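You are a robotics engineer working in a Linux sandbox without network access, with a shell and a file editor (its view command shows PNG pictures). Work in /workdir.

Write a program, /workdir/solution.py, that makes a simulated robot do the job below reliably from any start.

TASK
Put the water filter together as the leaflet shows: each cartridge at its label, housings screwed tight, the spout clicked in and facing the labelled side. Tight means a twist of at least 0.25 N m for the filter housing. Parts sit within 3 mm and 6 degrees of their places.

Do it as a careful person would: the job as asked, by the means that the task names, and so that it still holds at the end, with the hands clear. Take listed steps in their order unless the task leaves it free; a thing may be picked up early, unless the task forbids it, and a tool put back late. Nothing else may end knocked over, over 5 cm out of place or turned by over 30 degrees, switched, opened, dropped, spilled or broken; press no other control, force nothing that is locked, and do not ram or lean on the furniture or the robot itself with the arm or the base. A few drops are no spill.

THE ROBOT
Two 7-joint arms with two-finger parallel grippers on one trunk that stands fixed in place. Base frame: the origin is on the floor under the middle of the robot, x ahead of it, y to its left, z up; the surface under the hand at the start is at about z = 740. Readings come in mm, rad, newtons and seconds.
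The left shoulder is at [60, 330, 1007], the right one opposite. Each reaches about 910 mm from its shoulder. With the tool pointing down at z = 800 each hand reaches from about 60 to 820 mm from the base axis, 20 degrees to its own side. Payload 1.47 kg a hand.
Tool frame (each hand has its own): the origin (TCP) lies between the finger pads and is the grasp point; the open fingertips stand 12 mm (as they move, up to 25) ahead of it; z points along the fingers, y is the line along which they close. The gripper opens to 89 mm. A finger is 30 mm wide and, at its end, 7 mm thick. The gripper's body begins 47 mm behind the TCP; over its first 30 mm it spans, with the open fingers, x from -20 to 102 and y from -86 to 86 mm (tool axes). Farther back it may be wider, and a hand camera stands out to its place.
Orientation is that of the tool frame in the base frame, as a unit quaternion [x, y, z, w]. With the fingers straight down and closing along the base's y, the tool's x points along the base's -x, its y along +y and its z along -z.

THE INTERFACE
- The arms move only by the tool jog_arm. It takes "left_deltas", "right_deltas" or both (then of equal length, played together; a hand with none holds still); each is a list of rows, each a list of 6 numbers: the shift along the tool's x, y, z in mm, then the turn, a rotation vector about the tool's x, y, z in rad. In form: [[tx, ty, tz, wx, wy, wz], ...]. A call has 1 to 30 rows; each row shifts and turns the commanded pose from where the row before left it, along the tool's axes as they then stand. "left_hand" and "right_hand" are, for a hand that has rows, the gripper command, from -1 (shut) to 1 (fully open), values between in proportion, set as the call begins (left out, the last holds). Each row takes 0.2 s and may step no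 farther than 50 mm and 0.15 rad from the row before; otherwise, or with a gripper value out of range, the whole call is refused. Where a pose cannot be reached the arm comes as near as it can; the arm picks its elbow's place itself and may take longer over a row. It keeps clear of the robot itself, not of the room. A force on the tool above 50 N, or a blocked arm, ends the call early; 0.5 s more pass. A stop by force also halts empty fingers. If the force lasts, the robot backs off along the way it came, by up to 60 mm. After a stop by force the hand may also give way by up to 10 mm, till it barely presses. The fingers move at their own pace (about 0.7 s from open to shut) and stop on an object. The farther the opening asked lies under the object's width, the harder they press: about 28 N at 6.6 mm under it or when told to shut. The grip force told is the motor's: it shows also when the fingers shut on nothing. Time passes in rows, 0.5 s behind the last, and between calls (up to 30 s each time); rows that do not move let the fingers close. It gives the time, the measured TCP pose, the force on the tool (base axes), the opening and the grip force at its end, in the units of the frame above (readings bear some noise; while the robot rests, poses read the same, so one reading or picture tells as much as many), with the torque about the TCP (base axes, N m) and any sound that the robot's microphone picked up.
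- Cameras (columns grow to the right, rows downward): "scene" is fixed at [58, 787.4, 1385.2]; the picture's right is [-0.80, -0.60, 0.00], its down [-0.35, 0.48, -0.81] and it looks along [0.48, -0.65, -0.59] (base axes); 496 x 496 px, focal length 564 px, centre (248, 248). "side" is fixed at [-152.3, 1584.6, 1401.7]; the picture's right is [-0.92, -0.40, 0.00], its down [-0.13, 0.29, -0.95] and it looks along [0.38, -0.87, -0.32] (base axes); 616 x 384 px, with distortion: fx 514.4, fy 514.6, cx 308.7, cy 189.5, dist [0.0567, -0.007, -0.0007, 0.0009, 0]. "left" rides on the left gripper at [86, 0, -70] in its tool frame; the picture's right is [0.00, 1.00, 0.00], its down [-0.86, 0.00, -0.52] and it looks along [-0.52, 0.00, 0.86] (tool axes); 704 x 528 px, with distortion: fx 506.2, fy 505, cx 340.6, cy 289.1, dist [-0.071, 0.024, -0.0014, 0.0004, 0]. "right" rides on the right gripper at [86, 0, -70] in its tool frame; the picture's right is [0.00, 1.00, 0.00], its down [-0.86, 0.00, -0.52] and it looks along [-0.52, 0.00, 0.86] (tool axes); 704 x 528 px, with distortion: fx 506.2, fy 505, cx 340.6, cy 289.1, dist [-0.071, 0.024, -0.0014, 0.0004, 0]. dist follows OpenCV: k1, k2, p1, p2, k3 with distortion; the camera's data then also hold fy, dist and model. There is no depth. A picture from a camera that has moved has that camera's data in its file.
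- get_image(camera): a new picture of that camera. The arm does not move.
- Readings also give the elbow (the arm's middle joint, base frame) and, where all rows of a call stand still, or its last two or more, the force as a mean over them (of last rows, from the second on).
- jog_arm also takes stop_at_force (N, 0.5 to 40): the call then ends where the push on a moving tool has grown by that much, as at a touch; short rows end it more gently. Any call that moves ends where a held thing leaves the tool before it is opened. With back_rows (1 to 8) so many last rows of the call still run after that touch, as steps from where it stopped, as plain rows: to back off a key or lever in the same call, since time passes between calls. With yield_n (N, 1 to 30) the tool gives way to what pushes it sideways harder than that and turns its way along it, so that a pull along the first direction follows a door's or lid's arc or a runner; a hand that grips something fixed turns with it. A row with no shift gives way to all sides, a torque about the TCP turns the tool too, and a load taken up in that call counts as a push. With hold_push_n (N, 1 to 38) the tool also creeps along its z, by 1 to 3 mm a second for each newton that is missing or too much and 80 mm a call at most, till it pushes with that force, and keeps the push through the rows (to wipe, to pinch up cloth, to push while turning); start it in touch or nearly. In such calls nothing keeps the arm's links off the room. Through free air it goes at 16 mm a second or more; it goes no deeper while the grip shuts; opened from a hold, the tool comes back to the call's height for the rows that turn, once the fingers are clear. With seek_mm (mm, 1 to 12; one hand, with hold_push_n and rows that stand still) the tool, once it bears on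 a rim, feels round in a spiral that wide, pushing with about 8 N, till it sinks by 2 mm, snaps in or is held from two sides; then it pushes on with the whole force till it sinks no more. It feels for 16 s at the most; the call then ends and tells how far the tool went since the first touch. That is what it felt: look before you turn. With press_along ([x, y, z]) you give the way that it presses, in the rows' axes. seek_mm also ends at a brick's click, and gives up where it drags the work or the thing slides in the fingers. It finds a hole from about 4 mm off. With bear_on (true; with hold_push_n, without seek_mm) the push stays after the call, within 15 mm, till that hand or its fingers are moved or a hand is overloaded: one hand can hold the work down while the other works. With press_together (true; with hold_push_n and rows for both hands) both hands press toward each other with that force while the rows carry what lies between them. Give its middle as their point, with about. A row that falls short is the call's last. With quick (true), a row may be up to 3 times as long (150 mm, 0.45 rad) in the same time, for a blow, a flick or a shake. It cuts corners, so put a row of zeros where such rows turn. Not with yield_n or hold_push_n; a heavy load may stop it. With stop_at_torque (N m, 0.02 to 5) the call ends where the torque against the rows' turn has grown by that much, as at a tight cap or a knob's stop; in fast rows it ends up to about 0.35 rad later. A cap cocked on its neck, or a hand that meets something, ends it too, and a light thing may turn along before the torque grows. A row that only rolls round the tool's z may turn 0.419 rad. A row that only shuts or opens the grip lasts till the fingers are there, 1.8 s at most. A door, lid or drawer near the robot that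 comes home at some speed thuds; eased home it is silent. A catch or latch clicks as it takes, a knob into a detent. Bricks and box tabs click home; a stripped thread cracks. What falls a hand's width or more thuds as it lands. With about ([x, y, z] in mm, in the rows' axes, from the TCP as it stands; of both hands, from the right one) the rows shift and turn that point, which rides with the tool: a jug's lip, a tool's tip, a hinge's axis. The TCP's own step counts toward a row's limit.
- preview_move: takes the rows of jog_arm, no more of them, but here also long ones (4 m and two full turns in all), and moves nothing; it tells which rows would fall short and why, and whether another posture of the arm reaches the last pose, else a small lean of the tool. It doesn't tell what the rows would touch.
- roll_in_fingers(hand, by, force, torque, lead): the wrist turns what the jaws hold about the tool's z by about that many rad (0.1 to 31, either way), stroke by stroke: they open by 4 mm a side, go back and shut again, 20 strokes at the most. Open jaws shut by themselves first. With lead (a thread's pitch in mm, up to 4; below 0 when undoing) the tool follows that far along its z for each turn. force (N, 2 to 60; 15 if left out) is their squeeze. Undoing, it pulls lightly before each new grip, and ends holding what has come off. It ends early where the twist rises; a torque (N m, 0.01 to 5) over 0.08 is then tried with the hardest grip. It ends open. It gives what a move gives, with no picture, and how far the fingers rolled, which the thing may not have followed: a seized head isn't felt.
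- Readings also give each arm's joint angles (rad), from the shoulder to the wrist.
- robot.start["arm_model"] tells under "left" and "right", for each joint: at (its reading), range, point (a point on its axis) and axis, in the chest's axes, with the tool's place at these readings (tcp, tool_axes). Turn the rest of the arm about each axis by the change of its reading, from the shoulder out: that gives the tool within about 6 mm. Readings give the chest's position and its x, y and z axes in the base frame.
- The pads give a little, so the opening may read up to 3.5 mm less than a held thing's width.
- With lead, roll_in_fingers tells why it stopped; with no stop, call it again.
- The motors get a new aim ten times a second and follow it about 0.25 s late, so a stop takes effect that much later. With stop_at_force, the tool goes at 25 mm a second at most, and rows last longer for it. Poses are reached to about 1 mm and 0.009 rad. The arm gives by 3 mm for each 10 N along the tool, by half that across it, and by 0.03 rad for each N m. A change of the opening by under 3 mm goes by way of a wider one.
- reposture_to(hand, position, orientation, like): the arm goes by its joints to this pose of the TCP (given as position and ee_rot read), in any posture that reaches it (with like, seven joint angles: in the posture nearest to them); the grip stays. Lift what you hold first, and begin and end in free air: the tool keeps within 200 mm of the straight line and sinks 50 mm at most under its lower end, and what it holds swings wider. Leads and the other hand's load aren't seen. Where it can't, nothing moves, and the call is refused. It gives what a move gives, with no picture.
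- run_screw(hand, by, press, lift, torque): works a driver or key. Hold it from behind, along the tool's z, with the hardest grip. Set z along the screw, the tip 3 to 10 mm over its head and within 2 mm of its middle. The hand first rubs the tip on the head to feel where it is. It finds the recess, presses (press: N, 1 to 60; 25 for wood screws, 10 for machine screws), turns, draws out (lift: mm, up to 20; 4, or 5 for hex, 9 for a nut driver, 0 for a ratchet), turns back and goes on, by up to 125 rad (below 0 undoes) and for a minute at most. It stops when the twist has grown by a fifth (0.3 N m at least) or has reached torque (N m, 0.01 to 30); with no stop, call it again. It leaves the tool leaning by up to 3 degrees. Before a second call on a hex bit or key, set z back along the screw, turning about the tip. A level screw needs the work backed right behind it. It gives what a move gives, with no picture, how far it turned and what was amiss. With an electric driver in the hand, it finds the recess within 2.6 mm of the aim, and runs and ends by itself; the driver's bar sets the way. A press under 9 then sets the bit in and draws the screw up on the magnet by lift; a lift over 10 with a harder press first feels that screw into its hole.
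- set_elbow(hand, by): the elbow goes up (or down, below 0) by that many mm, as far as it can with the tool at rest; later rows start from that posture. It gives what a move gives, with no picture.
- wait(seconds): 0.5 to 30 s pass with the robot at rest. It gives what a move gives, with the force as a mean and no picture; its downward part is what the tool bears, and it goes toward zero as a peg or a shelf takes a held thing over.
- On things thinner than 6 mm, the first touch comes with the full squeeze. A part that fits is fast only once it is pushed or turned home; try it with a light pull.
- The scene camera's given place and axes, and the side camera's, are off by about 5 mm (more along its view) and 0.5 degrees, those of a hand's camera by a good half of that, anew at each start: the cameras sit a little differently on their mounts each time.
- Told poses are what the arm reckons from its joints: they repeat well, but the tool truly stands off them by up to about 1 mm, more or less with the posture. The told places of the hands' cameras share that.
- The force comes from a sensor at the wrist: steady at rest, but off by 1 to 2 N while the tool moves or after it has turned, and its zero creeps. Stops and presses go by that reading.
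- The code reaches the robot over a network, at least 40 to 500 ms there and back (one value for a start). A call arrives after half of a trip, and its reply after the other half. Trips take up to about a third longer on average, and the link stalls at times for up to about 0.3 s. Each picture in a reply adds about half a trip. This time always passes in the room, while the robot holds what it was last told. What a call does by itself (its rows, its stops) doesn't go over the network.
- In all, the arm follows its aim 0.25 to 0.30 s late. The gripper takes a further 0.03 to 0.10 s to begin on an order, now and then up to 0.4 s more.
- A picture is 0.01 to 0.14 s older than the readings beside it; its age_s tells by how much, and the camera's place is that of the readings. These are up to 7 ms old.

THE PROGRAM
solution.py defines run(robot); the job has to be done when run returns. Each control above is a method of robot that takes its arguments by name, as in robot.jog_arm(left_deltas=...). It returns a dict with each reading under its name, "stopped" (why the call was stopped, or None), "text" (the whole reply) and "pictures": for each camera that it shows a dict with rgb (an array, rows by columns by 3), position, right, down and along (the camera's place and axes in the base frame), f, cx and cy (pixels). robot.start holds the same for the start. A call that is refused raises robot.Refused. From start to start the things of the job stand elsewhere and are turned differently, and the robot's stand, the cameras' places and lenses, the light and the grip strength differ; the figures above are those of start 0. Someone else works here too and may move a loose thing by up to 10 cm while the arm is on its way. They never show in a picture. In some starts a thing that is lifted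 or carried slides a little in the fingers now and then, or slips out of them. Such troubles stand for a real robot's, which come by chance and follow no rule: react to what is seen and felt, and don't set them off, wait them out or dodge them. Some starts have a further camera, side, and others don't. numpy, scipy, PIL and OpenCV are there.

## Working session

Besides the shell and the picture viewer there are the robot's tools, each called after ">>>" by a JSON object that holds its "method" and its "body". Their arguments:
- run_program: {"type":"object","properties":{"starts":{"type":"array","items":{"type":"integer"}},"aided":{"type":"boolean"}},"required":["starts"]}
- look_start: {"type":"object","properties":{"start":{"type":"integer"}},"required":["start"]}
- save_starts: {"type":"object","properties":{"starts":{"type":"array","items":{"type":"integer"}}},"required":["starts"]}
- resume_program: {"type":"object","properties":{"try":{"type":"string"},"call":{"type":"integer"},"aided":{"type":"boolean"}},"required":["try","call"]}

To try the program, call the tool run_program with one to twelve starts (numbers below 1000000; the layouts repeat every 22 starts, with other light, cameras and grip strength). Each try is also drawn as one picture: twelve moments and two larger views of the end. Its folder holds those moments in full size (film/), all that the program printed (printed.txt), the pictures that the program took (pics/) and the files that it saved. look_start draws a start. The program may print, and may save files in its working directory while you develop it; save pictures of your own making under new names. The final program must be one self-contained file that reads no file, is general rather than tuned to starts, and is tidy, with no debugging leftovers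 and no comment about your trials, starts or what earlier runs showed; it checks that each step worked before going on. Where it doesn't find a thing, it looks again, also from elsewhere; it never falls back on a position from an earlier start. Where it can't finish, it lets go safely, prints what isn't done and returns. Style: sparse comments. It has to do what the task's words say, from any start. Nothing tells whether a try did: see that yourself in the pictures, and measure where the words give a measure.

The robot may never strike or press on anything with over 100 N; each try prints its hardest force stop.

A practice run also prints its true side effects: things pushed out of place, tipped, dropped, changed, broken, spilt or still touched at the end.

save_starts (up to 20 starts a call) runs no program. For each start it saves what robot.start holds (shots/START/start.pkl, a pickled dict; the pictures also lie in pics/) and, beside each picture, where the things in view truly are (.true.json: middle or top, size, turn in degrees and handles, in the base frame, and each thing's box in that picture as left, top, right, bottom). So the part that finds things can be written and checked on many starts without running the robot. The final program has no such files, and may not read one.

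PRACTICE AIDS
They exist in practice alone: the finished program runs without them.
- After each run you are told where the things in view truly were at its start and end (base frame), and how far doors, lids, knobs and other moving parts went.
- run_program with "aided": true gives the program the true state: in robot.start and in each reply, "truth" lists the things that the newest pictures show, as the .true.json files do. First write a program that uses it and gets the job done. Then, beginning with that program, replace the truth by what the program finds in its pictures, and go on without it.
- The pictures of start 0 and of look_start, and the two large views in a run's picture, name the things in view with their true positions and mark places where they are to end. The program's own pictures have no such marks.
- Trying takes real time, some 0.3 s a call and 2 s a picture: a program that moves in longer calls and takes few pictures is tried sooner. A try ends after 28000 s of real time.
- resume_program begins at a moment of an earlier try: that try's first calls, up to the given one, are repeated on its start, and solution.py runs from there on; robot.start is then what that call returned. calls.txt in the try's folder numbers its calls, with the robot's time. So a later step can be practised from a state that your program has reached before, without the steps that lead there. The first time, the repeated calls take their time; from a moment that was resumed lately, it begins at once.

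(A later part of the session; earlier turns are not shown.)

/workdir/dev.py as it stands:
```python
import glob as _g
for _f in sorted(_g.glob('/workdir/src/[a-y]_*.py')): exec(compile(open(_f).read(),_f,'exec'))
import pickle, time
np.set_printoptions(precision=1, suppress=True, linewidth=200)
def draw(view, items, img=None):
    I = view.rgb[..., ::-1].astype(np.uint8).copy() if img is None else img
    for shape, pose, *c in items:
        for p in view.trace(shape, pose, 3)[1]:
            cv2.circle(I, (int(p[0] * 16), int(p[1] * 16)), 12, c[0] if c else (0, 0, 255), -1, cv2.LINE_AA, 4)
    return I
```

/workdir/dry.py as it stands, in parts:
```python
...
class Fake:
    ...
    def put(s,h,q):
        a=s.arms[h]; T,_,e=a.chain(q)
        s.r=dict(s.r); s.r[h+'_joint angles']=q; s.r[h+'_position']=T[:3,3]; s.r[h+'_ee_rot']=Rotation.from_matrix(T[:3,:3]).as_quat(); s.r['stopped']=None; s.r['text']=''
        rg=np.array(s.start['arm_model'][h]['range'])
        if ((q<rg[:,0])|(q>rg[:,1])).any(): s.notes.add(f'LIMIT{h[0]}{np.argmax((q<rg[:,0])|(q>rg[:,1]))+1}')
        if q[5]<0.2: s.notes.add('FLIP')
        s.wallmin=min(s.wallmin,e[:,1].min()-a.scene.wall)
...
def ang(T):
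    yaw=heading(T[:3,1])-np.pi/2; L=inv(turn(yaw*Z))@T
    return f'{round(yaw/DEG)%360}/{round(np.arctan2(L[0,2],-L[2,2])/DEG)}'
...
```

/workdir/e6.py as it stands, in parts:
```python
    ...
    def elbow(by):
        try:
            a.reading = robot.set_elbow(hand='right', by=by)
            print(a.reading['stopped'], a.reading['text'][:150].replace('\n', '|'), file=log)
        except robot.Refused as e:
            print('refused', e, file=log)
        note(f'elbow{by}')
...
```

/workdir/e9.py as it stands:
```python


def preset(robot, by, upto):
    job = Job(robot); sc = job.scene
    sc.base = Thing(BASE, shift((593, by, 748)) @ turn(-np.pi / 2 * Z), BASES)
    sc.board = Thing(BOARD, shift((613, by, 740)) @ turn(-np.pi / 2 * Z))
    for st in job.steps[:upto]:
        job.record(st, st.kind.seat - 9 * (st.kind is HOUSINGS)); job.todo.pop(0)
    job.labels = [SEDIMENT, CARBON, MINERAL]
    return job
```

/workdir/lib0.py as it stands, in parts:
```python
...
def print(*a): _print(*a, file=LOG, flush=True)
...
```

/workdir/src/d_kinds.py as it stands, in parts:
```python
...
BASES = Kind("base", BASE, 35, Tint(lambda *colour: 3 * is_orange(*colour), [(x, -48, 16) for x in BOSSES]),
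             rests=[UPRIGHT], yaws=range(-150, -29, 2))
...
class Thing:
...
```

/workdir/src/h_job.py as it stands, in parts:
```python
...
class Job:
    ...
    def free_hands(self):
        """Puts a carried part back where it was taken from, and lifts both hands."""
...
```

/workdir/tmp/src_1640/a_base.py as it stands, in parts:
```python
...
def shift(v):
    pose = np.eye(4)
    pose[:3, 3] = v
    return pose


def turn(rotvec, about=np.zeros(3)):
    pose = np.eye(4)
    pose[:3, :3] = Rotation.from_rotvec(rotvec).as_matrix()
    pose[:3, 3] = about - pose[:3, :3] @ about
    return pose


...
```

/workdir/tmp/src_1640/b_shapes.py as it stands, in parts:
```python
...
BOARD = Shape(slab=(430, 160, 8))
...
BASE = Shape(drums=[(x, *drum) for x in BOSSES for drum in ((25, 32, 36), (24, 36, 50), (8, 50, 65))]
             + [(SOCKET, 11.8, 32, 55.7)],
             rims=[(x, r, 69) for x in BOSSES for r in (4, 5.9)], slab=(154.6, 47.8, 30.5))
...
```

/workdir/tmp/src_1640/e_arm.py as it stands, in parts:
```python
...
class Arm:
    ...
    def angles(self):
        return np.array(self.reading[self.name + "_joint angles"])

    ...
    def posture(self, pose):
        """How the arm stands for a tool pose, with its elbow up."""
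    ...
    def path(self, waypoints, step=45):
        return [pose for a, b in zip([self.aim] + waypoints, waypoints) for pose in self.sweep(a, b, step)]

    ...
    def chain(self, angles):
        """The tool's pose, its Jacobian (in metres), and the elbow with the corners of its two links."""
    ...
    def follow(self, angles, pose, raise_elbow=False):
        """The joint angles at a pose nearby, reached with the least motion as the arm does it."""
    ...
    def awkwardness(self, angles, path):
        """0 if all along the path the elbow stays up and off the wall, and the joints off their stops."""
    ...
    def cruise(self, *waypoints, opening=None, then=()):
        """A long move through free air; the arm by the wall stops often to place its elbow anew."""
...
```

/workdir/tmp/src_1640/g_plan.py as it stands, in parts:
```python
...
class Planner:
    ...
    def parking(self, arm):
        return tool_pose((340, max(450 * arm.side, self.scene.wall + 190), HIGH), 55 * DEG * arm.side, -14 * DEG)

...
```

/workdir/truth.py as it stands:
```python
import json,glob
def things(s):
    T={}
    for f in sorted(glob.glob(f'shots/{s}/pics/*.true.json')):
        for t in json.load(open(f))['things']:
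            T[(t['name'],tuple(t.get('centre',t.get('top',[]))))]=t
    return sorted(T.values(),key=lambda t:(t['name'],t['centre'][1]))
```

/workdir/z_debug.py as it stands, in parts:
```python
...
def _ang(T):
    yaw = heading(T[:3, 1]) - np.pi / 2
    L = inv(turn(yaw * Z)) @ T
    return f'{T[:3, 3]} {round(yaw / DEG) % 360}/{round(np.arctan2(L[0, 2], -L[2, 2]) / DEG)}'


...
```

```bash
cd /workdir && cat > tmp/e14.py <<'E'


def _run(robot):
    job = preset(robot, 165, 8); a = job.arms[1]
    def tell(tag): print(tag, a.angles.round(2).tolist(), (a.chain(a.angles)[2][:, 1] - job.scene.wall).round().tolist(), a.reading['right_elbow'], _ang(a.pose))
    tell('now'); print(np.round(a.model['range'], 2).tolist())
    rp = robot.reposture_to
    def reposture(**k):
        try:
            out = rp(**k)
        except robot.Refused as e:
            print('refused', np.round(k['like'], 2).tolist(), e); raise
        a.reading = out; tell('rep ' + str(np.round(k['like'], 2).tolist())); return out
    robot.reposture_to = reposture
    try:
        job.free_hands(); tell('risen')
        a.cruise(job.planner.parking(a)); tell('parked')
    except (Setback, robot.Refused) as e:
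        print(e)
        for by in (30, 30, -30):
            try:
                a.reading = robot.set_elbow(hand='right', by=by); tell(f'elbow {by}')
            except robot.Refused as e: print(e)
E
cat e9.py tmp/e14.py > tmp/e15.py; ./mk tmp/e15.py
```

```text
(no output)
```

>>> {"method": "resume_program", "body": {"try": "033_start113", "call": 467, "aided": true}}

```text
start 113: the program ran to its end; ended at 907 s after 8 calls; force stops 0; side effects: none; picture: runs/036_start113/film.png
truly, at the start (base frame, mm): housing seal middle [718.0, 265.0, 758.0], turned -90.0 degrees; sediment cartridge middle [352.0, 450.0, 792.0], turned -124.0 degrees; cartridge bung middle [528.0, 488.0, 763.0], turned -64.0 degrees; housing seal middle [718.0, 165.0, 758.0], turned -90.0 degrees; carbon cartridge middle [508.0, 592.0, 800.0], turned -74.0 degrees; cartridge bung middle [488.0, 255.0, 763.0], turned -35.0 degrees; housing seal middle [718.0, 65.0, 758.0], turned -90.0 degrees; mineral cartridge middle [539.0, 399.0, 800.0], turned -70.0 degrees; cartridge bung middle [709.0, 435.0, 763.0], turned 91.0 degrees; filter housing middle [499.0, -92.0, 820.0], turned 169.0 degrees; filter housing middle [611.0, -217.0, 820.0], turned 105.0 degrees; filter housing middle [690.0, -31.0, 820.0], turned 167.0 degrees; filter spout middle [710.0, -148.0, 852.0], turned -160.0 degrees; filter base middle [593.0, 165.0, 783.0], turned -90.0 degrees; prep board middle [613.0, 165.0, 757.0], turned -90.0 degrees
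truly, at the end (base frame, mm): housing seal middle [593.0, 275.0, 783.0], turned -97.0 degrees; sediment cartridge middle [593.0, 275.0, 851.0], turned -154.0 degrees; cartridge bung middle [593.0, 189.0, 907.0], turned -95.0 degrees; housing seal middle [593.0, 190.0, 783.0], turned -141.0 degrees; carbon cartridge middle [593.0, 190.0, 851.0], turned 179.0 degrees; cartridge bung middle [383.0, 83.0, 755.0], turned 83.0 degrees; housing seal middle [593.0, 105.0, 783.0], turned -70.0 degrees; mineral cartridge middle [593.0, 105.0, 851.0], turned -145.0 degrees; cartridge bung middle [593.0, 275.0, 907.0], turned 77.0 degrees; filter housing middle [499.0, -92.0, 820.0], turned 170.0 degrees; filter housing middle [611.0, -217.0, 820.0], turned 105.0 degrees; filter housing middle [690.0, -31.0, 820.0], turned 167.0 degrees; filter spout middle [709.0, -149.0, 852.0], turned -160.0 degrees; filter base middle [593.0, 165.0, 783.0], turned -90.0 degrees; prep board middle [613.0, 165.0, 757.0], turned -90.0 degrees
now [2.3, 0.92, -1.24, 2.18, 0.43, 0.56, 1.16] [315.0, 274.0, 387.0] [-65.9, -115.2, 1170.0] [372.1  84.6 824.4] 165/-36
[[-3.05, 3.05], [-2.02, 2.06], [-3.05, 3.05], [-0.05, 3.16], [-3.05, 3.05], [-1.66, 3.11], [-3.05, 3.05]]
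risen [2.53, 0.73, -1.77, 1.84, 0.18, 1.13, 1.03] [250.0, 212.0, 293.0] [-65.0, -180.1, 1231.9] [ 371.2   84.9 1091.2] 166/-36
refused [2.44, 1.0, -1.87, 1.82, 0.5, 1.22, 0.81] it found no way there; nothing moved
it found no way there; nothing moved
elbow 30 [2.58, 0.55, -1.71, 1.84, -0.04, 1.12, 1.19] [221.0, 181.0, 258.0] [-37.1, -209.0, 1261.1] [ 370.8   85.4 1090.6] 166/-36
elbow 30 [2.65, 0.29, -1.63, 1.83, -0.34, 1.16, 1.4] [185.0, 140.0, 212.0] [12.9, -245.0, 1288.1] [ 371.1   85.2 1090.9] 166/-36
elbow -30 [2.59, 0.53, -1.71, 1.84, -0.06, 1.12, 1.2] [219.0, 178.0, 255.0] [-33.9, -211.2, 1263.0] [ 371.7   84.2 1091. ] 165/-36
t 907 cpu 1 calls 8 wall 185
```

```bash
cd /workdir; cat > tmp/a.py <<'E'
from dry import *
r=Fake(3); job=Job(r); r.arms={a.name:a for a in job.arms}; r.notes=set(); sc=job.scene; by=165
sc.base=Thing(BASE,shift((593,by,748))@turn(-np.pi/2*Z),BASES); sc.board=Thing(BOARD,shift((613,by,740))@turn(-np.pi/2*Z))
a=job.arms[1]; q=np.array([2.53, 0.73, -1.77, 1.84, 0.18, 1.13, 1.03]); r.put('right',q); a.reading=r.r; a.aim=a.pose
for p in a.path([job.planner.parking(a)]):
    w=a.awkwardness(q,[p]); q=a.follow(q,p); print(q.round(2).tolist(),(a.chain(q)[2][:,1]-sc.wall).round(),ang(p),round(w,1),a.posture(p).elbow.round())
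E
./py tmp/a.py
```

```text
[2.56, 0.71, -1.79, 1.86, 0.17, 1.13, 0.98] [242. 204. 285.] 168/-35 5.9 [  79. -285. 1301.]
[2.64, 0.65, -1.86, 1.92, 0.14, 1.12, 0.85] [223. 185. 263.] 174/-33 6.6 [  73. -302. 1303.]
[2.73, 0.6, -1.95, 1.96, 0.12, 1.12, 0.71] [204. 166. 242.] 181/-30 7.5 [  66. -318. 1304.]
[2.83, 0.56, -2.04, 2.01, 0.11, 1.12, 0.57] [187. 149. 222.] 188/-27 8.4 [  59. -332. 1305.]
[2.92, 0.55, -2.15, 2.05, 0.11, 1.13, 0.41] [172. 134. 205.] 196/-23 9.5 [  50. -346. 1304.]
[3.0, 0.54, -2.25, 2.08, 0.12, 1.14, 0.25] [158. 122. 190.] 203/-20 10.5 [  42. -358. 1303.]
[3.07, 0.54, -2.35, 2.12, 0.14, 1.16, 0.08] [147. 112. 176.] 211/-17 11.5 [  32. -369. 1301.]
[3.13, 0.55, -2.44, 2.14, 0.15, 1.18, -0.09] [136. 103. 163.] 219/-14 12.4 [  22. -377. 1298.]
[3.18, 0.55, -2.52, 2.17, 0.16, 1.21, -0.26] [126.  95. 151.] 227/-11 13.2 [  12. -384. 1296.]
[3.22, 0.56, -2.61, 2.19, 0.18, 1.23, -0.43] [117.  88. 140.] 234/-9 14.1 [   1. -389. 1293.]
[3.26, 0.57, -2.69, 2.2, 0.18, 1.27, -0.6] [109.  81. 129.] 242/-8 14.9 [  -9. -392. 1290.]
[3.3, 0.57, -2.76, 2.21, 0.19, 1.3, -0.76] [101.  76. 119.] 250/-7 18.6 [ -19. -392. 1287.]
[3.33, 0.58, -2.84, 2.22, 0.19, 1.33, -0.93] [ 94.  71. 108.] 257/-6 28.5 [ -28. -390. 1285.]
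[3.35, 0.58, -2.91, 2.23, 0.19, 1.37, -1.1] [87. 66. 99.] 265/-6 37.3 [ -36. -386. 1283.]
[3.38, 0.58, -2.98, 2.23, 0.19, 1.41, -1.26] [81. 62. 89.] 272/-7 45.1 [ -42. -380. 1282.]
[3.4, 0.58, -3.05, 2.22, 0.18, 1.45, -1.42] [75. 59. 80.] 280/-8 51.8 [ -47. -373. 1282.]
[3.42, 0.57, -3.12, 2.22, 0.17, 1.49, -1.59] [69. 56. 72.] 287/-9 57.7 [ -49. -364. 1282.]
[3.44, 0.56, -3.19, 2.21, 0.16, 1.53, -1.75] [64. 54. 64.] 295/-11 62.8 [ -49. -355. 1283.]
[3.46, 0.55, -3.26, 2.19, 0.15, 1.58, -1.91] [60. 51. 56.] 302/-13 67.1 [ -47. -347. 1284.]
[3.47, 0.55, -3.29, 2.19, 0.15, 1.6, -1.98] [58. 51. 53.] 305/-14 68.6 [ -45. -343. 1285.]
```

```bash
cd /workdir; ls; cat src/e_arm.py
```

```text
askew.py
asktest.py
bench.py
bench2.py
cal0.py
caltest.py
cover.py
dev.py
dry.py
e1.py
e10.py
e11.py
e12.py
e13.py
e2.py
e3.py
e4.py
e5.py
e6.py
e7.py
e8.py
e9.py
ed.py
findtest.py
kin.py
lanes.py
lg
lib0.py
loadtest.py
meas.py
mk
mkr
montage.py
pics
py
rec.py
runs
setup.py
shots
slips.py
solution.py
src
start0
survtest.py
sv.py
tmp
truth.py
z_debug.py
z_over.py
# ---------------------------------------------------------------- arms

DOWN = np.diag([-1.0, 1, -1, 1])
MOUNT = shift((86, 0, -70)) @ turn((-0.426, -0.426, 1.5291))
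UPPER_ARM, FOREARM, FULL_REACH = 297.7, 351.2, 640
ROLL_LIMIT = 2.75
Posture = namedtuple("Posture", "wrist elbow roll bend")


def tool_pose(at, yaw, lean=0.0):
    """Fingers down, turned by yaw; a positive lean lowers the camera's side."""
    return shift(at) @ turn(yaw * Z) @ turn(-lean * Y) @ DOWN


def at_height(pose, height):
    return shift((height - pose[2, 3]) * Z) @ pose


def jaw_points(opening):
    return np.vstack([finger_points(opening), finger_points(opening) * (1, -1, 1)])


@cache
def body_points(opening):
    """Points on the hand behind its fingers, with some room to spare, in the tool frame."""
    knuckles = max(62, 48 + opening / 2)
    return np.vstack([lattice((-25, 0, 25), np.linspace(-knuckles, knuckles, 7), (-44, -80)),
                      lattice((62, 85, 108), (-30, 0, 30), [-42]),
                      lattice((50, 85, 122), (-30, 0, 30), (-75, -110)),
                      lattice([-85], (-28, 28), (-95, -150))]
                     + [ring(10) * (46, 58, 0) - back * Z for back in range(75, 300, 36)])


def hand_points(opening):
    return np.vstack([jaw_points(opening), body_points(opening)])


class Arm:
    def __init__(self, robot, name, scene):
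        self.robot, self.name, self.scene = robot, name, scene
        self.side = 1 if name == "left" else -1
        self.shoulder = np.array([60, 330 * self.side, 1007.0])
        self.mount, self.white = MOUNT, None
        self.biases = [np.zeros(3)]
        self.reading, self.model = robot.start, robot.start["arm_model"][name]
        self.aim = self.pose

    @property
    def pose(self):
        position = self.reading[self.name + "_position"] + np.median(self.biases, 0)
        return shift(position) @ turn(Rotation.from_quat(self.reading[self.name + "_ee_rot"]).as_rotvec())

    @property
    def opening(self):
        return self.reading[self.name + "_opening"]

    @property
    def angles(self):
        return np.array(self.reading[self.name + "_joint angles"])

    def look(self):
        picture = self.robot.get_image(camera=self.name)["pictures"][self.name]
        tool = camera_pose(picture) @ inv(MOUNT)
        self.biases.append(tool[:3, 3] - self.reading[self.name + "_position"])
        return View(picture, tool @ self.mount, tool, self.opening, self.white)

    def calibrate(self, views):
        """Finds how the camera sits from the open fingers in its views, and gives the views anew."""
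        close = [View(view.picture, MOUNT, np.eye(4)) for view in views]
        fingers, play = Fingers(self.opening), freedom((4, 4, 5), (0.4, 0.4, 0.4), MOUNT)
        error, share = max((fit(fingers, shift(MOUNT[:3, :3] @ guess), close, play, MOUNT[:3, 3])
                            for guess in lattice((-3, 3), (-2, 2), range(-14, 15, 7))), key=lambda entry: entry[1])
        for _ in range(2):
            error, share = fit(fingers, shift(error[:3, 3]), close, play, MOUNT[:3, 3])
        if share > 0.5:
            self.mount = inv(error) @ MOUNT
        self.white = np.median([view.white for view in views], 0)
        return [View(view.picture, view.tool @ self.mount, view.tool, OPEN, self.white) for view in views]

    def posture(self, pose):
        """How the arm stands for a tool pose, with its elbow up."""
        along = pose[:3, 2]
        neck = pose[:3, 3] - 247 * along - self.shoulder
        hinge = unit(cross(Z, pose[:3, 3] - 120 * along - self.shoulder))
        for _ in range(3):
            outward = unit(cross(along, hinge))
            wrist = neck - 76 * outward
            span = norm(wrist)
            rise = np.arcsin(wrist[2] / span) + np.arccos(
                np.clip((UPPER_ARM**2 + span**2 - FOREARM**2) / (2 * UPPER_ARM * span), -1, 1))
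            elbow = UPPER_ARM * (np.cos(rise) * unit(wrist * (1, 1, 0)) + np.sin(rise) * Z)
            across = unit(cross(Z, wrist))
            hinge = cross(unit(wrist - elbow + 0.226 * cross(across, wrist - elbow)), along)
            sense = np.sign(unit(hinge) @ across + 0.35)
            hinge *= sense
        roll = np.arctan2(cross(pose[:3, 0], outward) @ along, pose[:3, 0] @ outward)
        return Posture(wrist + self.shoulder, elbow + self.shoulder, roll, sense * norm(hinge))

    def strain(self, pose):
        """Near 0 for an easy pose, more toward the arm's limits, and infinite beyond them."""
        wrist, _, roll, bend = self.posture(pose)
        span, near = norm(wrist - self.shoulder), norm((wrist - self.shoulder)[:2])
        if span > FULL_REACH or near < 150 or wrist[0] < 150 or abs(roll) > ROLL_LIMIT or bend < 0.45:
            return np.inf
        excess = (span - 610) / 15, (240 - near) / 30, (abs(roll) - 2.3) * 3, (0.65 - bend) * 8
        return sum(max(0, e) for e in excess) + 0.05 * abs(roll)

    def within_reach(self, pose):
        """The pose, moved toward or away from the shoulder as far as the arm needs it."""
        for _ in range(30):
            wrist = self.posture(pose).wrist - self.shoulder
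            if norm(wrist) < FULL_REACH and norm(wrist[:2]) > 150:
                break
            pose = shift(unit(wrist * (1, 1, 0)) * (-8 if norm(wrist[:2]) > 150 else 8)) @ pose
        return pose

    def sweep(self, start, end, step=45, distance=0):
        """Poses that lead straight from start to end, turning the way that the wrist allows."""
        swing = np.cross(start[:3, 2], end[:3, 2])
        swing = unit(swing) * np.arctan2(norm(swing), start[:3, 2] @ end[:3, 2])
        twist = rotvec_of(inv(turn(swing) @ start) @ end)[2]
        way = end[:3, 3] - start[:3, 3]

        def between(twist, parts):
            return [shift(t * way) @ turn(t * swing, start[:3, 3]) @ start @ turn(t * twist * Z) for t in parts]

        def winding(twist):
            return abs(np.unwrap([self.posture(pose).roll for pose in between(twist, np.linspace(0, 1, 7))])).max()

        if abs(twist) + norm(swing) > 0.15 or norm(way[:2]) > 40:
            twist = min((twist, twist - np.copysign(2 * np.pi, twist), twist + np.copysign(2 * np.pi, twist)),
                        key=lambda t: max(winding(t), 3.0))
        pace = max(norm(way) / step, distance / step, np.hypot(twist, norm(swing)) / 0.14)
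        strides = np.r_[0.4, np.ones(int(pace + 0.2)), 0.4] if pace > 1 else np.ones(1)
        return between(twist, np.cumsum(strides) / strides.sum())

    def rows(self, start, poses):
        steps = [inv(a) @ b for a, b in zip([start] + poses, poses)]
        return [np.r_[step[:3, 3], rotvec_of(step)].tolist() for step in steps]

    def path(self, waypoints, step=45):
        return [pose for a, b in zip([self.aim] + waypoints, waypoints) for pose in self.sweep(a, b, step)]

    def can_follow(self, waypoints):
        """Whether the joints get along the waypoints calmly, and the arm stays clear of the robot."""
        path, angles = self.path(waypoints), self.angles
        low, high = np.transpose(self.model["range"])
        for pose in path:
            before, angles = angles, self.follow(angles, pose, raise_elbow=True)
            if abs(angles - before).max() > 0.5 or min(*(angles - low), *(high - angles), angles[5] - 0.25) < 0.05:
                return False
        rows = self.rows(self.aim, [path[i] for i in np.unique(np.linspace(0, len(path) - 1, 30).astype(int))])
        try:
            return "short" not in self.robot.preview_move(**{self.name + "_deltas": rows})["text"]
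        except self.robot.Refused:
            return False

    def chain(self, angles):
        """The tool's pose, its Jacobian (in metres), and the elbow with the corners of its two links."""
        model, pose, axes, points = self.model, shift(self.robot.start["chest position"]), [], []
        for change, axis, point in zip(angles - model["at"], np.array(model["axis"]), np.array(model["point"])):
            axes.append(pose[:3, :3] @ axis)
            points.append(apply(pose, point))
            pose = pose @ turn(change * axis, point)
        tool = pose @ shift(model["tcp"]) @ turn(rotvec_of(np.transpose(model["tool_axes"])))
        corners = [points[i] + axes[i] * ((points[3] - points[i]) @ axes[i]) for i in (3, 2, 4)]
        return tool, np.c_[np.cross(axes, tool[:3, 3] - points) / 1000, axes].T, np.array(corners)

    def follow(self, angles, pose, raise_elbow=False):
        """The joint angles at a pose nearby, reached with the least motion as the arm does it."""
        upper_arm = raise_elbow * (np.arange(7) == 2)
        angles = angles - upper_arm * angles.clip(-0.1, 0.1)
        for _ in range(3):
            tool, jacobian, _ = self.chain(angles)
            jacobian[:, upper_arm] = 0
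            error = np.r_[(pose - tool)[:3, 3] / 1000, rotvec_of(pose @ inv(tool))]
            angles = angles + 0.8 * jacobian.T @ np.linalg.solve(jacobian @ jacobian.T + 1e-4 * np.eye(6), error)
        return angles

    def awkwardness(self, angles, path):
        """0 if all along the path the elbow stays up and off the wall, and the joints off their stops."""
        worst = 0
        for pose in path:
            angles = self.follow(angles, pose)
            elbow = self.chain(angles)[2]
            astray = max(norm(elbow[0] - self.posture(pose).elbow) / 20 - 7, 30 * (0.4 - angles[5]),
                         *(10 * abs(angles[::2]) - (24, 12, 24, 27)))
            worst = max(worst, 2 * (self.scene.wall + 85 - elbow[:, 1].min()), min(astray, 20))
        return worst

    def place_elbow(self, path):
        """Swings the elbow, with the tool at rest, to where it suits the path ahead."""
        options = [(self.awkwardness(self.angles, path) - 2, [])]
        for way in np.outer((1, -1), np.linalg.svd(self.chain(self.angles)[1])[2][-1]) if options[0][0] > 0 else ():
            swing = [self.angles]
            while len(swing) < 12:
                idle = np.linalg.svd(self.chain(swing[-1])[1])[2][-1]
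                way = idle * np.sign(idle @ way)
                swing.append(self.follow(swing[-1] + 0.5 * way, self.pose))
                before, after = (self.chain(angles)[2][:, 1].min() - self.scene.wall for angles in swing[-2:])
                if abs(swing[-1]).max() > 3 or after < min(before, 70):
                    break
                options.append((self.awkwardness(swing[-1], [self.pose] + path) + 0.2 * len(swing), swing[1:]))
        awkwardness, swing = min(options, key=lambda option: option[0])
        if awkwardness > 50:
            raise Setback(f"there is no room for the {self.name} elbow")
        for angles in swing:
            self.reading = self.robot.reposture_to(hand=self.name, like=angles.tolist(),
                                                   position=self.reading[self.name + "_position"],
                                                   orientation=self.reading[self.name + "_ee_rot"])
            self.aim = self.pose

    def jog(self, rows, opening=None, **options):
        """Plays rows and tells why they were stopped, if they were."""
        if opening is not None:
            options[self.name + "_hand"] = float(np.clip(2 * opening / OPEN - 1, -1, 1))
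        for first in range(0, len(rows), 30):
            batch = rows[first:first + 30]
            self.reading = self.robot.jog_arm(**{self.name + "_deltas": batch}, **options)
            for row in batch:
                self.aim = self.aim @ shift(row[:3]) @ turn(row[3:])
            error = inv(self.aim) @ self.pose
            if self.reading["stopped"] or norm(error[:3, 3]) > 3 or norm(rotvec_of(error)) > 0.02:
                self.aim = self.pose
            else:
                self.aim = self.aim @ shift(0.3 * error[:3, 3]) @ turn(0.3 * rotvec_of(error))
            if self.reading["stopped"]:
                return self.reading["stopped"]
        return None

    def move(self, *waypoints, opening=None, step=45):
        stopped = self.jog(self.rows(self.aim, self.path(list(waypoints), step)), opening)
        if stopped or norm((self.pose - waypoints[-1])[:3, 3]) > 15:
            raise Setback(f"the {self.name} arm did not get where it was sent ({stopped or 'out of reach'})")

    def cruise(self, *waypoints, opening=None, then=()):
        """A long move through free air; the arm by the wall stops often to place its elbow anew."""
        path, ahead = self.path(list(waypoints)), self.path([*waypoints, *then])
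        leg = 6 if self.side < 0 else len(ahead)
        for first in range(0, len(path), leg):
            self.place_elbow(ahead[first:first + 2 * leg])
            self.move(*path[first:first + leg], opening=opening, step=48)
        self.place_elbow(self.path([self.aim, *then]))

    def feel(self, goal, force=5, step=5):
        """Goes slowly toward goal and tells whether it touched something on the way."""
        return bool(self.jog(self.rows(self.aim, self.path([goal], step)), stop_at_force=force))

    def wriggle(self, depth, about):
        """Goes down while turning to and fro about a point, so that a close fit cannot bind."""
        twist = np.copysign(0.06, self.posture(self.aim).roll) * Z
        poses = [shift(-0.8 * i * Z) @ turn(min(i, 22 - i) * twist, about) @ self.aim
                 for i in range(1, int(depth / 0.8) + 1)]
        self.jog(self.rows(self.aim, poses), stop_at_force=12)

    def settle(self, goal, point=np.zeros(3)):
        """Goes to goal, and trims until a point that rides with the tool is well placed."""
        self.move(goal, step=15)
        for _ in range(2):
            error = apply(goal, point) - apply(self.pose, point)
            if norm(error[:2]) < 0.8:
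                break
            self.move(shift(0.7 * error) @ self.aim)

    def screw(self, angle, torque, pitch):
        """Turns what stands between the fingers, and tells whether it came to that torque."""
        self.reading = self.robot.roll_in_fingers(hand=self.name, by=angle, force=25, torque=torque, lead=pitch)
        self.aim = self.pose
        return "torque asked for" in (self.reading["stopped"] or "")

    def unwind(self):
        """Turns the wrist away from its stop."""
        self.place_elbow([self.pose])
        excess = self.angles[6] - np.clip(self.angles[6], -2.1, 2.1)
        if excess:
            self.jog([[0, 0, 0, 0, 0, self.side * excess / 6]] * 6)

    def grip(self, opening):
        self.jog([[0.0] * 6], opening)
```

```bash
cd /workdir; cat dry.py; echo ------; cat tmp/a.py; echo -----; cat mk; cat src/a_base.py
```

```text
"""planner dry run: kinematic robot, perfect vision"""
import dev,sys
from dev import *
from truth import things
def truth_things(T):
    out=[]
    for t in T:
        c=np.array(t['centre'],float); n=t['name']
        kind={'housing seal':SEALS,'sediment cartridge':SEDIMENT,'carbon cartridge':CARBON,'mineral cartridge':MINERAL,'cartridge bung':BUNGS,'filter housing':HOUSINGS,'filter spout':SPOUTS}.get(n)
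        if not kind: continue
        if kind is SPOUTS: pose=shift((c[0],c[1],751.5))@turn((t['yaw']-90)*DEG*Z)@shift(-36*X)
        else:
            tilt=t.get('tilt',0); tilt=tilt if tilt>10 else 0
            pose=shift(c)@turn((t['yaw']+(90 if kind is not BUNGS else 0))*DEG*Z)@turn(tilt*DEG*Y)@shift(-{SEALS:2,BUNGS:15,HOUSINGS:72}.get(kind,52.5)*Z)
            if not tilt: pose[:3,:3]=np.eye(3)
            else: pose[2,3]+=0.7
        out.append(Thing(kind.shape,pose,kind))
    return out
class Fake:
    class Refused(Exception): pass
    def __init__(s,n):
        s.start=pickle.load(open(f'shots/{n}/start.pkl','rb')); s.r=dict(s.start); s.wallmin=999; s.rep=0; s.t=0; s.width=0
    def put(s,h,q):
        a=s.arms[h]; T,_,e=a.chain(q)
        s.r=dict(s.r); s.r[h+'_joint angles']=q; s.r[h+'_position']=T[:3,3]; s.r[h+'_ee_rot']=Rotation.from_matrix(T[:3,:3]).as_quat(); s.r['stopped']=None; s.r['text']=''
        rg=np.array(s.start['arm_model'][h]['range'])
        if ((q<rg[:,0])|(q>rg[:,1])).any(): s.notes.add(f'LIMIT{h[0]}{np.argmax((q<rg[:,0])|(q>rg[:,1]))+1}')
        if q[5]<0.2: s.notes.add('FLIP')
        s.wallmin=min(s.wallmin,e[:,1].min()-a.scene.wall)
    def jog_arm(s,**k):
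        h='left' if 'left_deltas' in k else 'right'; a=s.arms[h]; q=np.array(s.r[h+'_joint angles']); g=a.aim
        for row in k[h+'_deltas']:
            assert norm(row[:3])<=50 and (norm(row[3:])<=0.15 or norm(row[:5])==0),row
            g=g@shift(row[:3])@turn(row[3:]); q=a.follow(a.follow(q,g),g); s.put(h,q); s.t+=0.2
            if norm((a.chain(q)[0]-g)[:3,3])>5: s.notes.add('SHORT')
        s.t+=0.7
        if h+'_hand' in k: s.r[h+'_opening']=max((k[h+'_hand']+1)*OPEN/2,s.width)
        return s.r
    def reposture_to(s,hand,like,**k): s.put(hand,np.array(like)); s.rep+=1; return s.r
    def preview_move(s,**k): return dict(text='ok')
    def roll_in_fingers(s,**k): return dict(s.r,stopped='torque asked for')
def ang(T):
    yaw=heading(T[:3,1])-np.pi/2; L=inv(turn(yaw*Z))@T
    return f'{round(yaw/DEG)%360}/{round(np.arctan2(L[0,2],-L[2,2])/DEG)}'
if __name__=='__main__':
  for n in map(int,sys.argv[1:]):
    r=Fake(n%22); job=Job(r); r.arms={a.name:a for a in job.arms}; r.notes=set(); sc=job.scene
    T=[t for k in (n%22,n%22+22) if k<40 for t in things(k)]; T=list({(t['name'],tuple(np.round(np.array(t['centre'])/8))):t for t in T}.values())
    by=[t for t in T if t['name']=='filter base'][0]['centre'][1]
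    sc.base=Thing(BASE,shift((593,by,748))@turn(-np.pi/2*Z),BASES); sc.board=Thing(BOARD,shift((613,by,740))@turn(-np.pi/2*Z))
    sc.loose=[]
    for t in truth_things(T):
        if all(norm(t.middle-o.middle)>10 for o in sc.loose): sc.loose.append(t)
    rng=np.random.default_rng(n)
    for t in sc.loose if n>=22 else ():
        if t.kind not in (SEALS,SPOUTS) and rng.random()<0.5:
            was=t.pose; t.pose=shift(np.r_[rng.uniform(-70,70,2),0])@was; t.pose=shift((sc.floor(t.middle[None])-sc.floor(was[None,:3,3]))*Z)@t.pose
            if min(o.distance(t.skin).min() for o in sc.others(t))<20 or t.middle[0]>740 or (t.middle[0]>660 and abs(t.middle[1]-by)<170): t.pose=was
    Arm.look=lambda s:None; Arm.calibrate=lambda s,v:v; sc.refit=job.sight_part=lambda *a,**k:True
    job.sight_load=lambda v:Thing(None,np.eye(4)); job.in_place=lambda step,*a,**k:job.record(step,step.kind.seat) or True; job.check_grip=lambda:None
    def tell(part):
        for b in (90,180,270): job.view_of(part.middle,part.yaw+b*DEG)
        part.examined=True
    job.examine=tell; job.click=lambda f:True
    op=job.pick; out=[]
    def pick(plan):
        out.append(f"{plan.part.kind.name[:3]}{'' if plan.part.upright else '~'}:{plan.arm.name[0]}{plan.cost:.0f}"+(f"({ang(plan.take)}>{ang(plan.give)})" if plan.cost>5 or not plan.part.upright else '')); r.width=plan.hold.width; op(plan)
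    job.pick=pick
    t0=time.time(); nl=len(sc.loose)
    try:
        [a.unwind() for a in job.arms]; job.look_around(VIEWPOINTS[0])
        for step in job.steps:
            job.perform(step)
            if r.notes: out.append('!'+','.join(r.notes)); r.notes=set()
        job.free_hands()
    except Setback as e: out.append('FAIL '+str(e))
    print(n,by,nl,*out,'| wall',round(r.wallmin),'rep',r.rep,'cpu',round(time.time()-t0),flush=True)
------
from dry import *
r=Fake(3); job=Job(r); r.arms={a.name:a for a in job.arms}; r.notes=set(); sc=job.scene; by=165
sc.base=Thing(BASE,shift((593,by,748))@turn(-np.pi/2*Z),BASES); sc.board=Thing(BOARD,shift((613,by,740))@turn(-np.pi/2*Z))
a=job.arms[1]; q=np.array([2.53, 0.73, -1.77, 1.84, 0.18, 1.13, 1.03]); r.put('right',q); a.reading=r.r; a.aim=a.pose
for p in a.path([job.planner.parking(a)]):
    w=a.awkwardness(q,[p]); q=a.follow(q,p); print(q.round(2).tolist(),(a.chain(q)[2][:,1]-sc.wall).round(),ang(p),round(w,1),a.posture(p).elbow.round())
-----
#!/bin/bash
cd /workdir
if [ "$1" = final ]; then cat src/[a-h]_*.py > solution.py; else cat src/[a-h]_*.py z_debug.py $1 > solution.py; fi
python3 -c "import ast;ast.parse(open('solution.py').read())" && python3 solution.py
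"""Assembles the water filter: seals, cartridges, bungs, housings, spout. Lengths are in mm."""
from collections import namedtuple
from contextlib import contextmanager
from dataclasses import dataclass, replace
from functools import cache, cached_property
from itertools import cycle, product

import cv2
import numpy as np
from numpy.linalg import inv, norm
from scipy.ndimage import gaussian_filter1d, maximum_filter1d
from scipy.sparse.csgraph import dijkstra
from scipy.spatial.distance import cdist
from scipy.spatial.transform import Rotation

X, Y, Z = np.eye(3)
DEG = np.pi / 180
HANDS = ("left", "right")


class Setback(Exception):
    """A step did not work out and may be tried again."""


def unit(v):
    return v / np.maximum(norm(v, axis=-1, keepdims=True), 1e-9)


def length(v):
    return np.sqrt(v[..., 0] ** 2 + v[..., 1] ** 2 + v[..., 2] ** 2)


def cross(a, b):
    return np.array([a[1] * b[2] - a[2] * b[1], a[2] * b[0] - a[0] * b[2], a[0] * b[1] - a[1] * b[0]])


def shift(v):
    pose = np.eye(4)
    pose[:3, 3] = v
    return pose


def turn(rotvec, about=np.zeros(3)):
    pose = np.eye(4)
    pose[:3, :3] = Rotation.from_rotvec(rotvec).as_matrix()
    pose[:3, 3] = about - pose[:3, :3] @ about
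    return pose


def apply(pose, points):
    return np.asarray(points) @ pose[:3, :3].T + pose[:3, 3]


def rotvec_of(pose):
    return Rotation.from_matrix(pose[:3, :3]).as_rotvec()


def heading(v):
    return np.arctan2(v[1], v[0])


def lattice(*axes):
    return np.stack(np.meshgrid(*axes, indexing="ij"), -1).reshape(-1, len(axes)).astype(float)


@cache
def ring(count):
    angle = np.linspace(0, 2 * np.pi, count, endpoint=False)
    return np.c_[np.cos(angle), np.sin(angle), 0 * angle]
```

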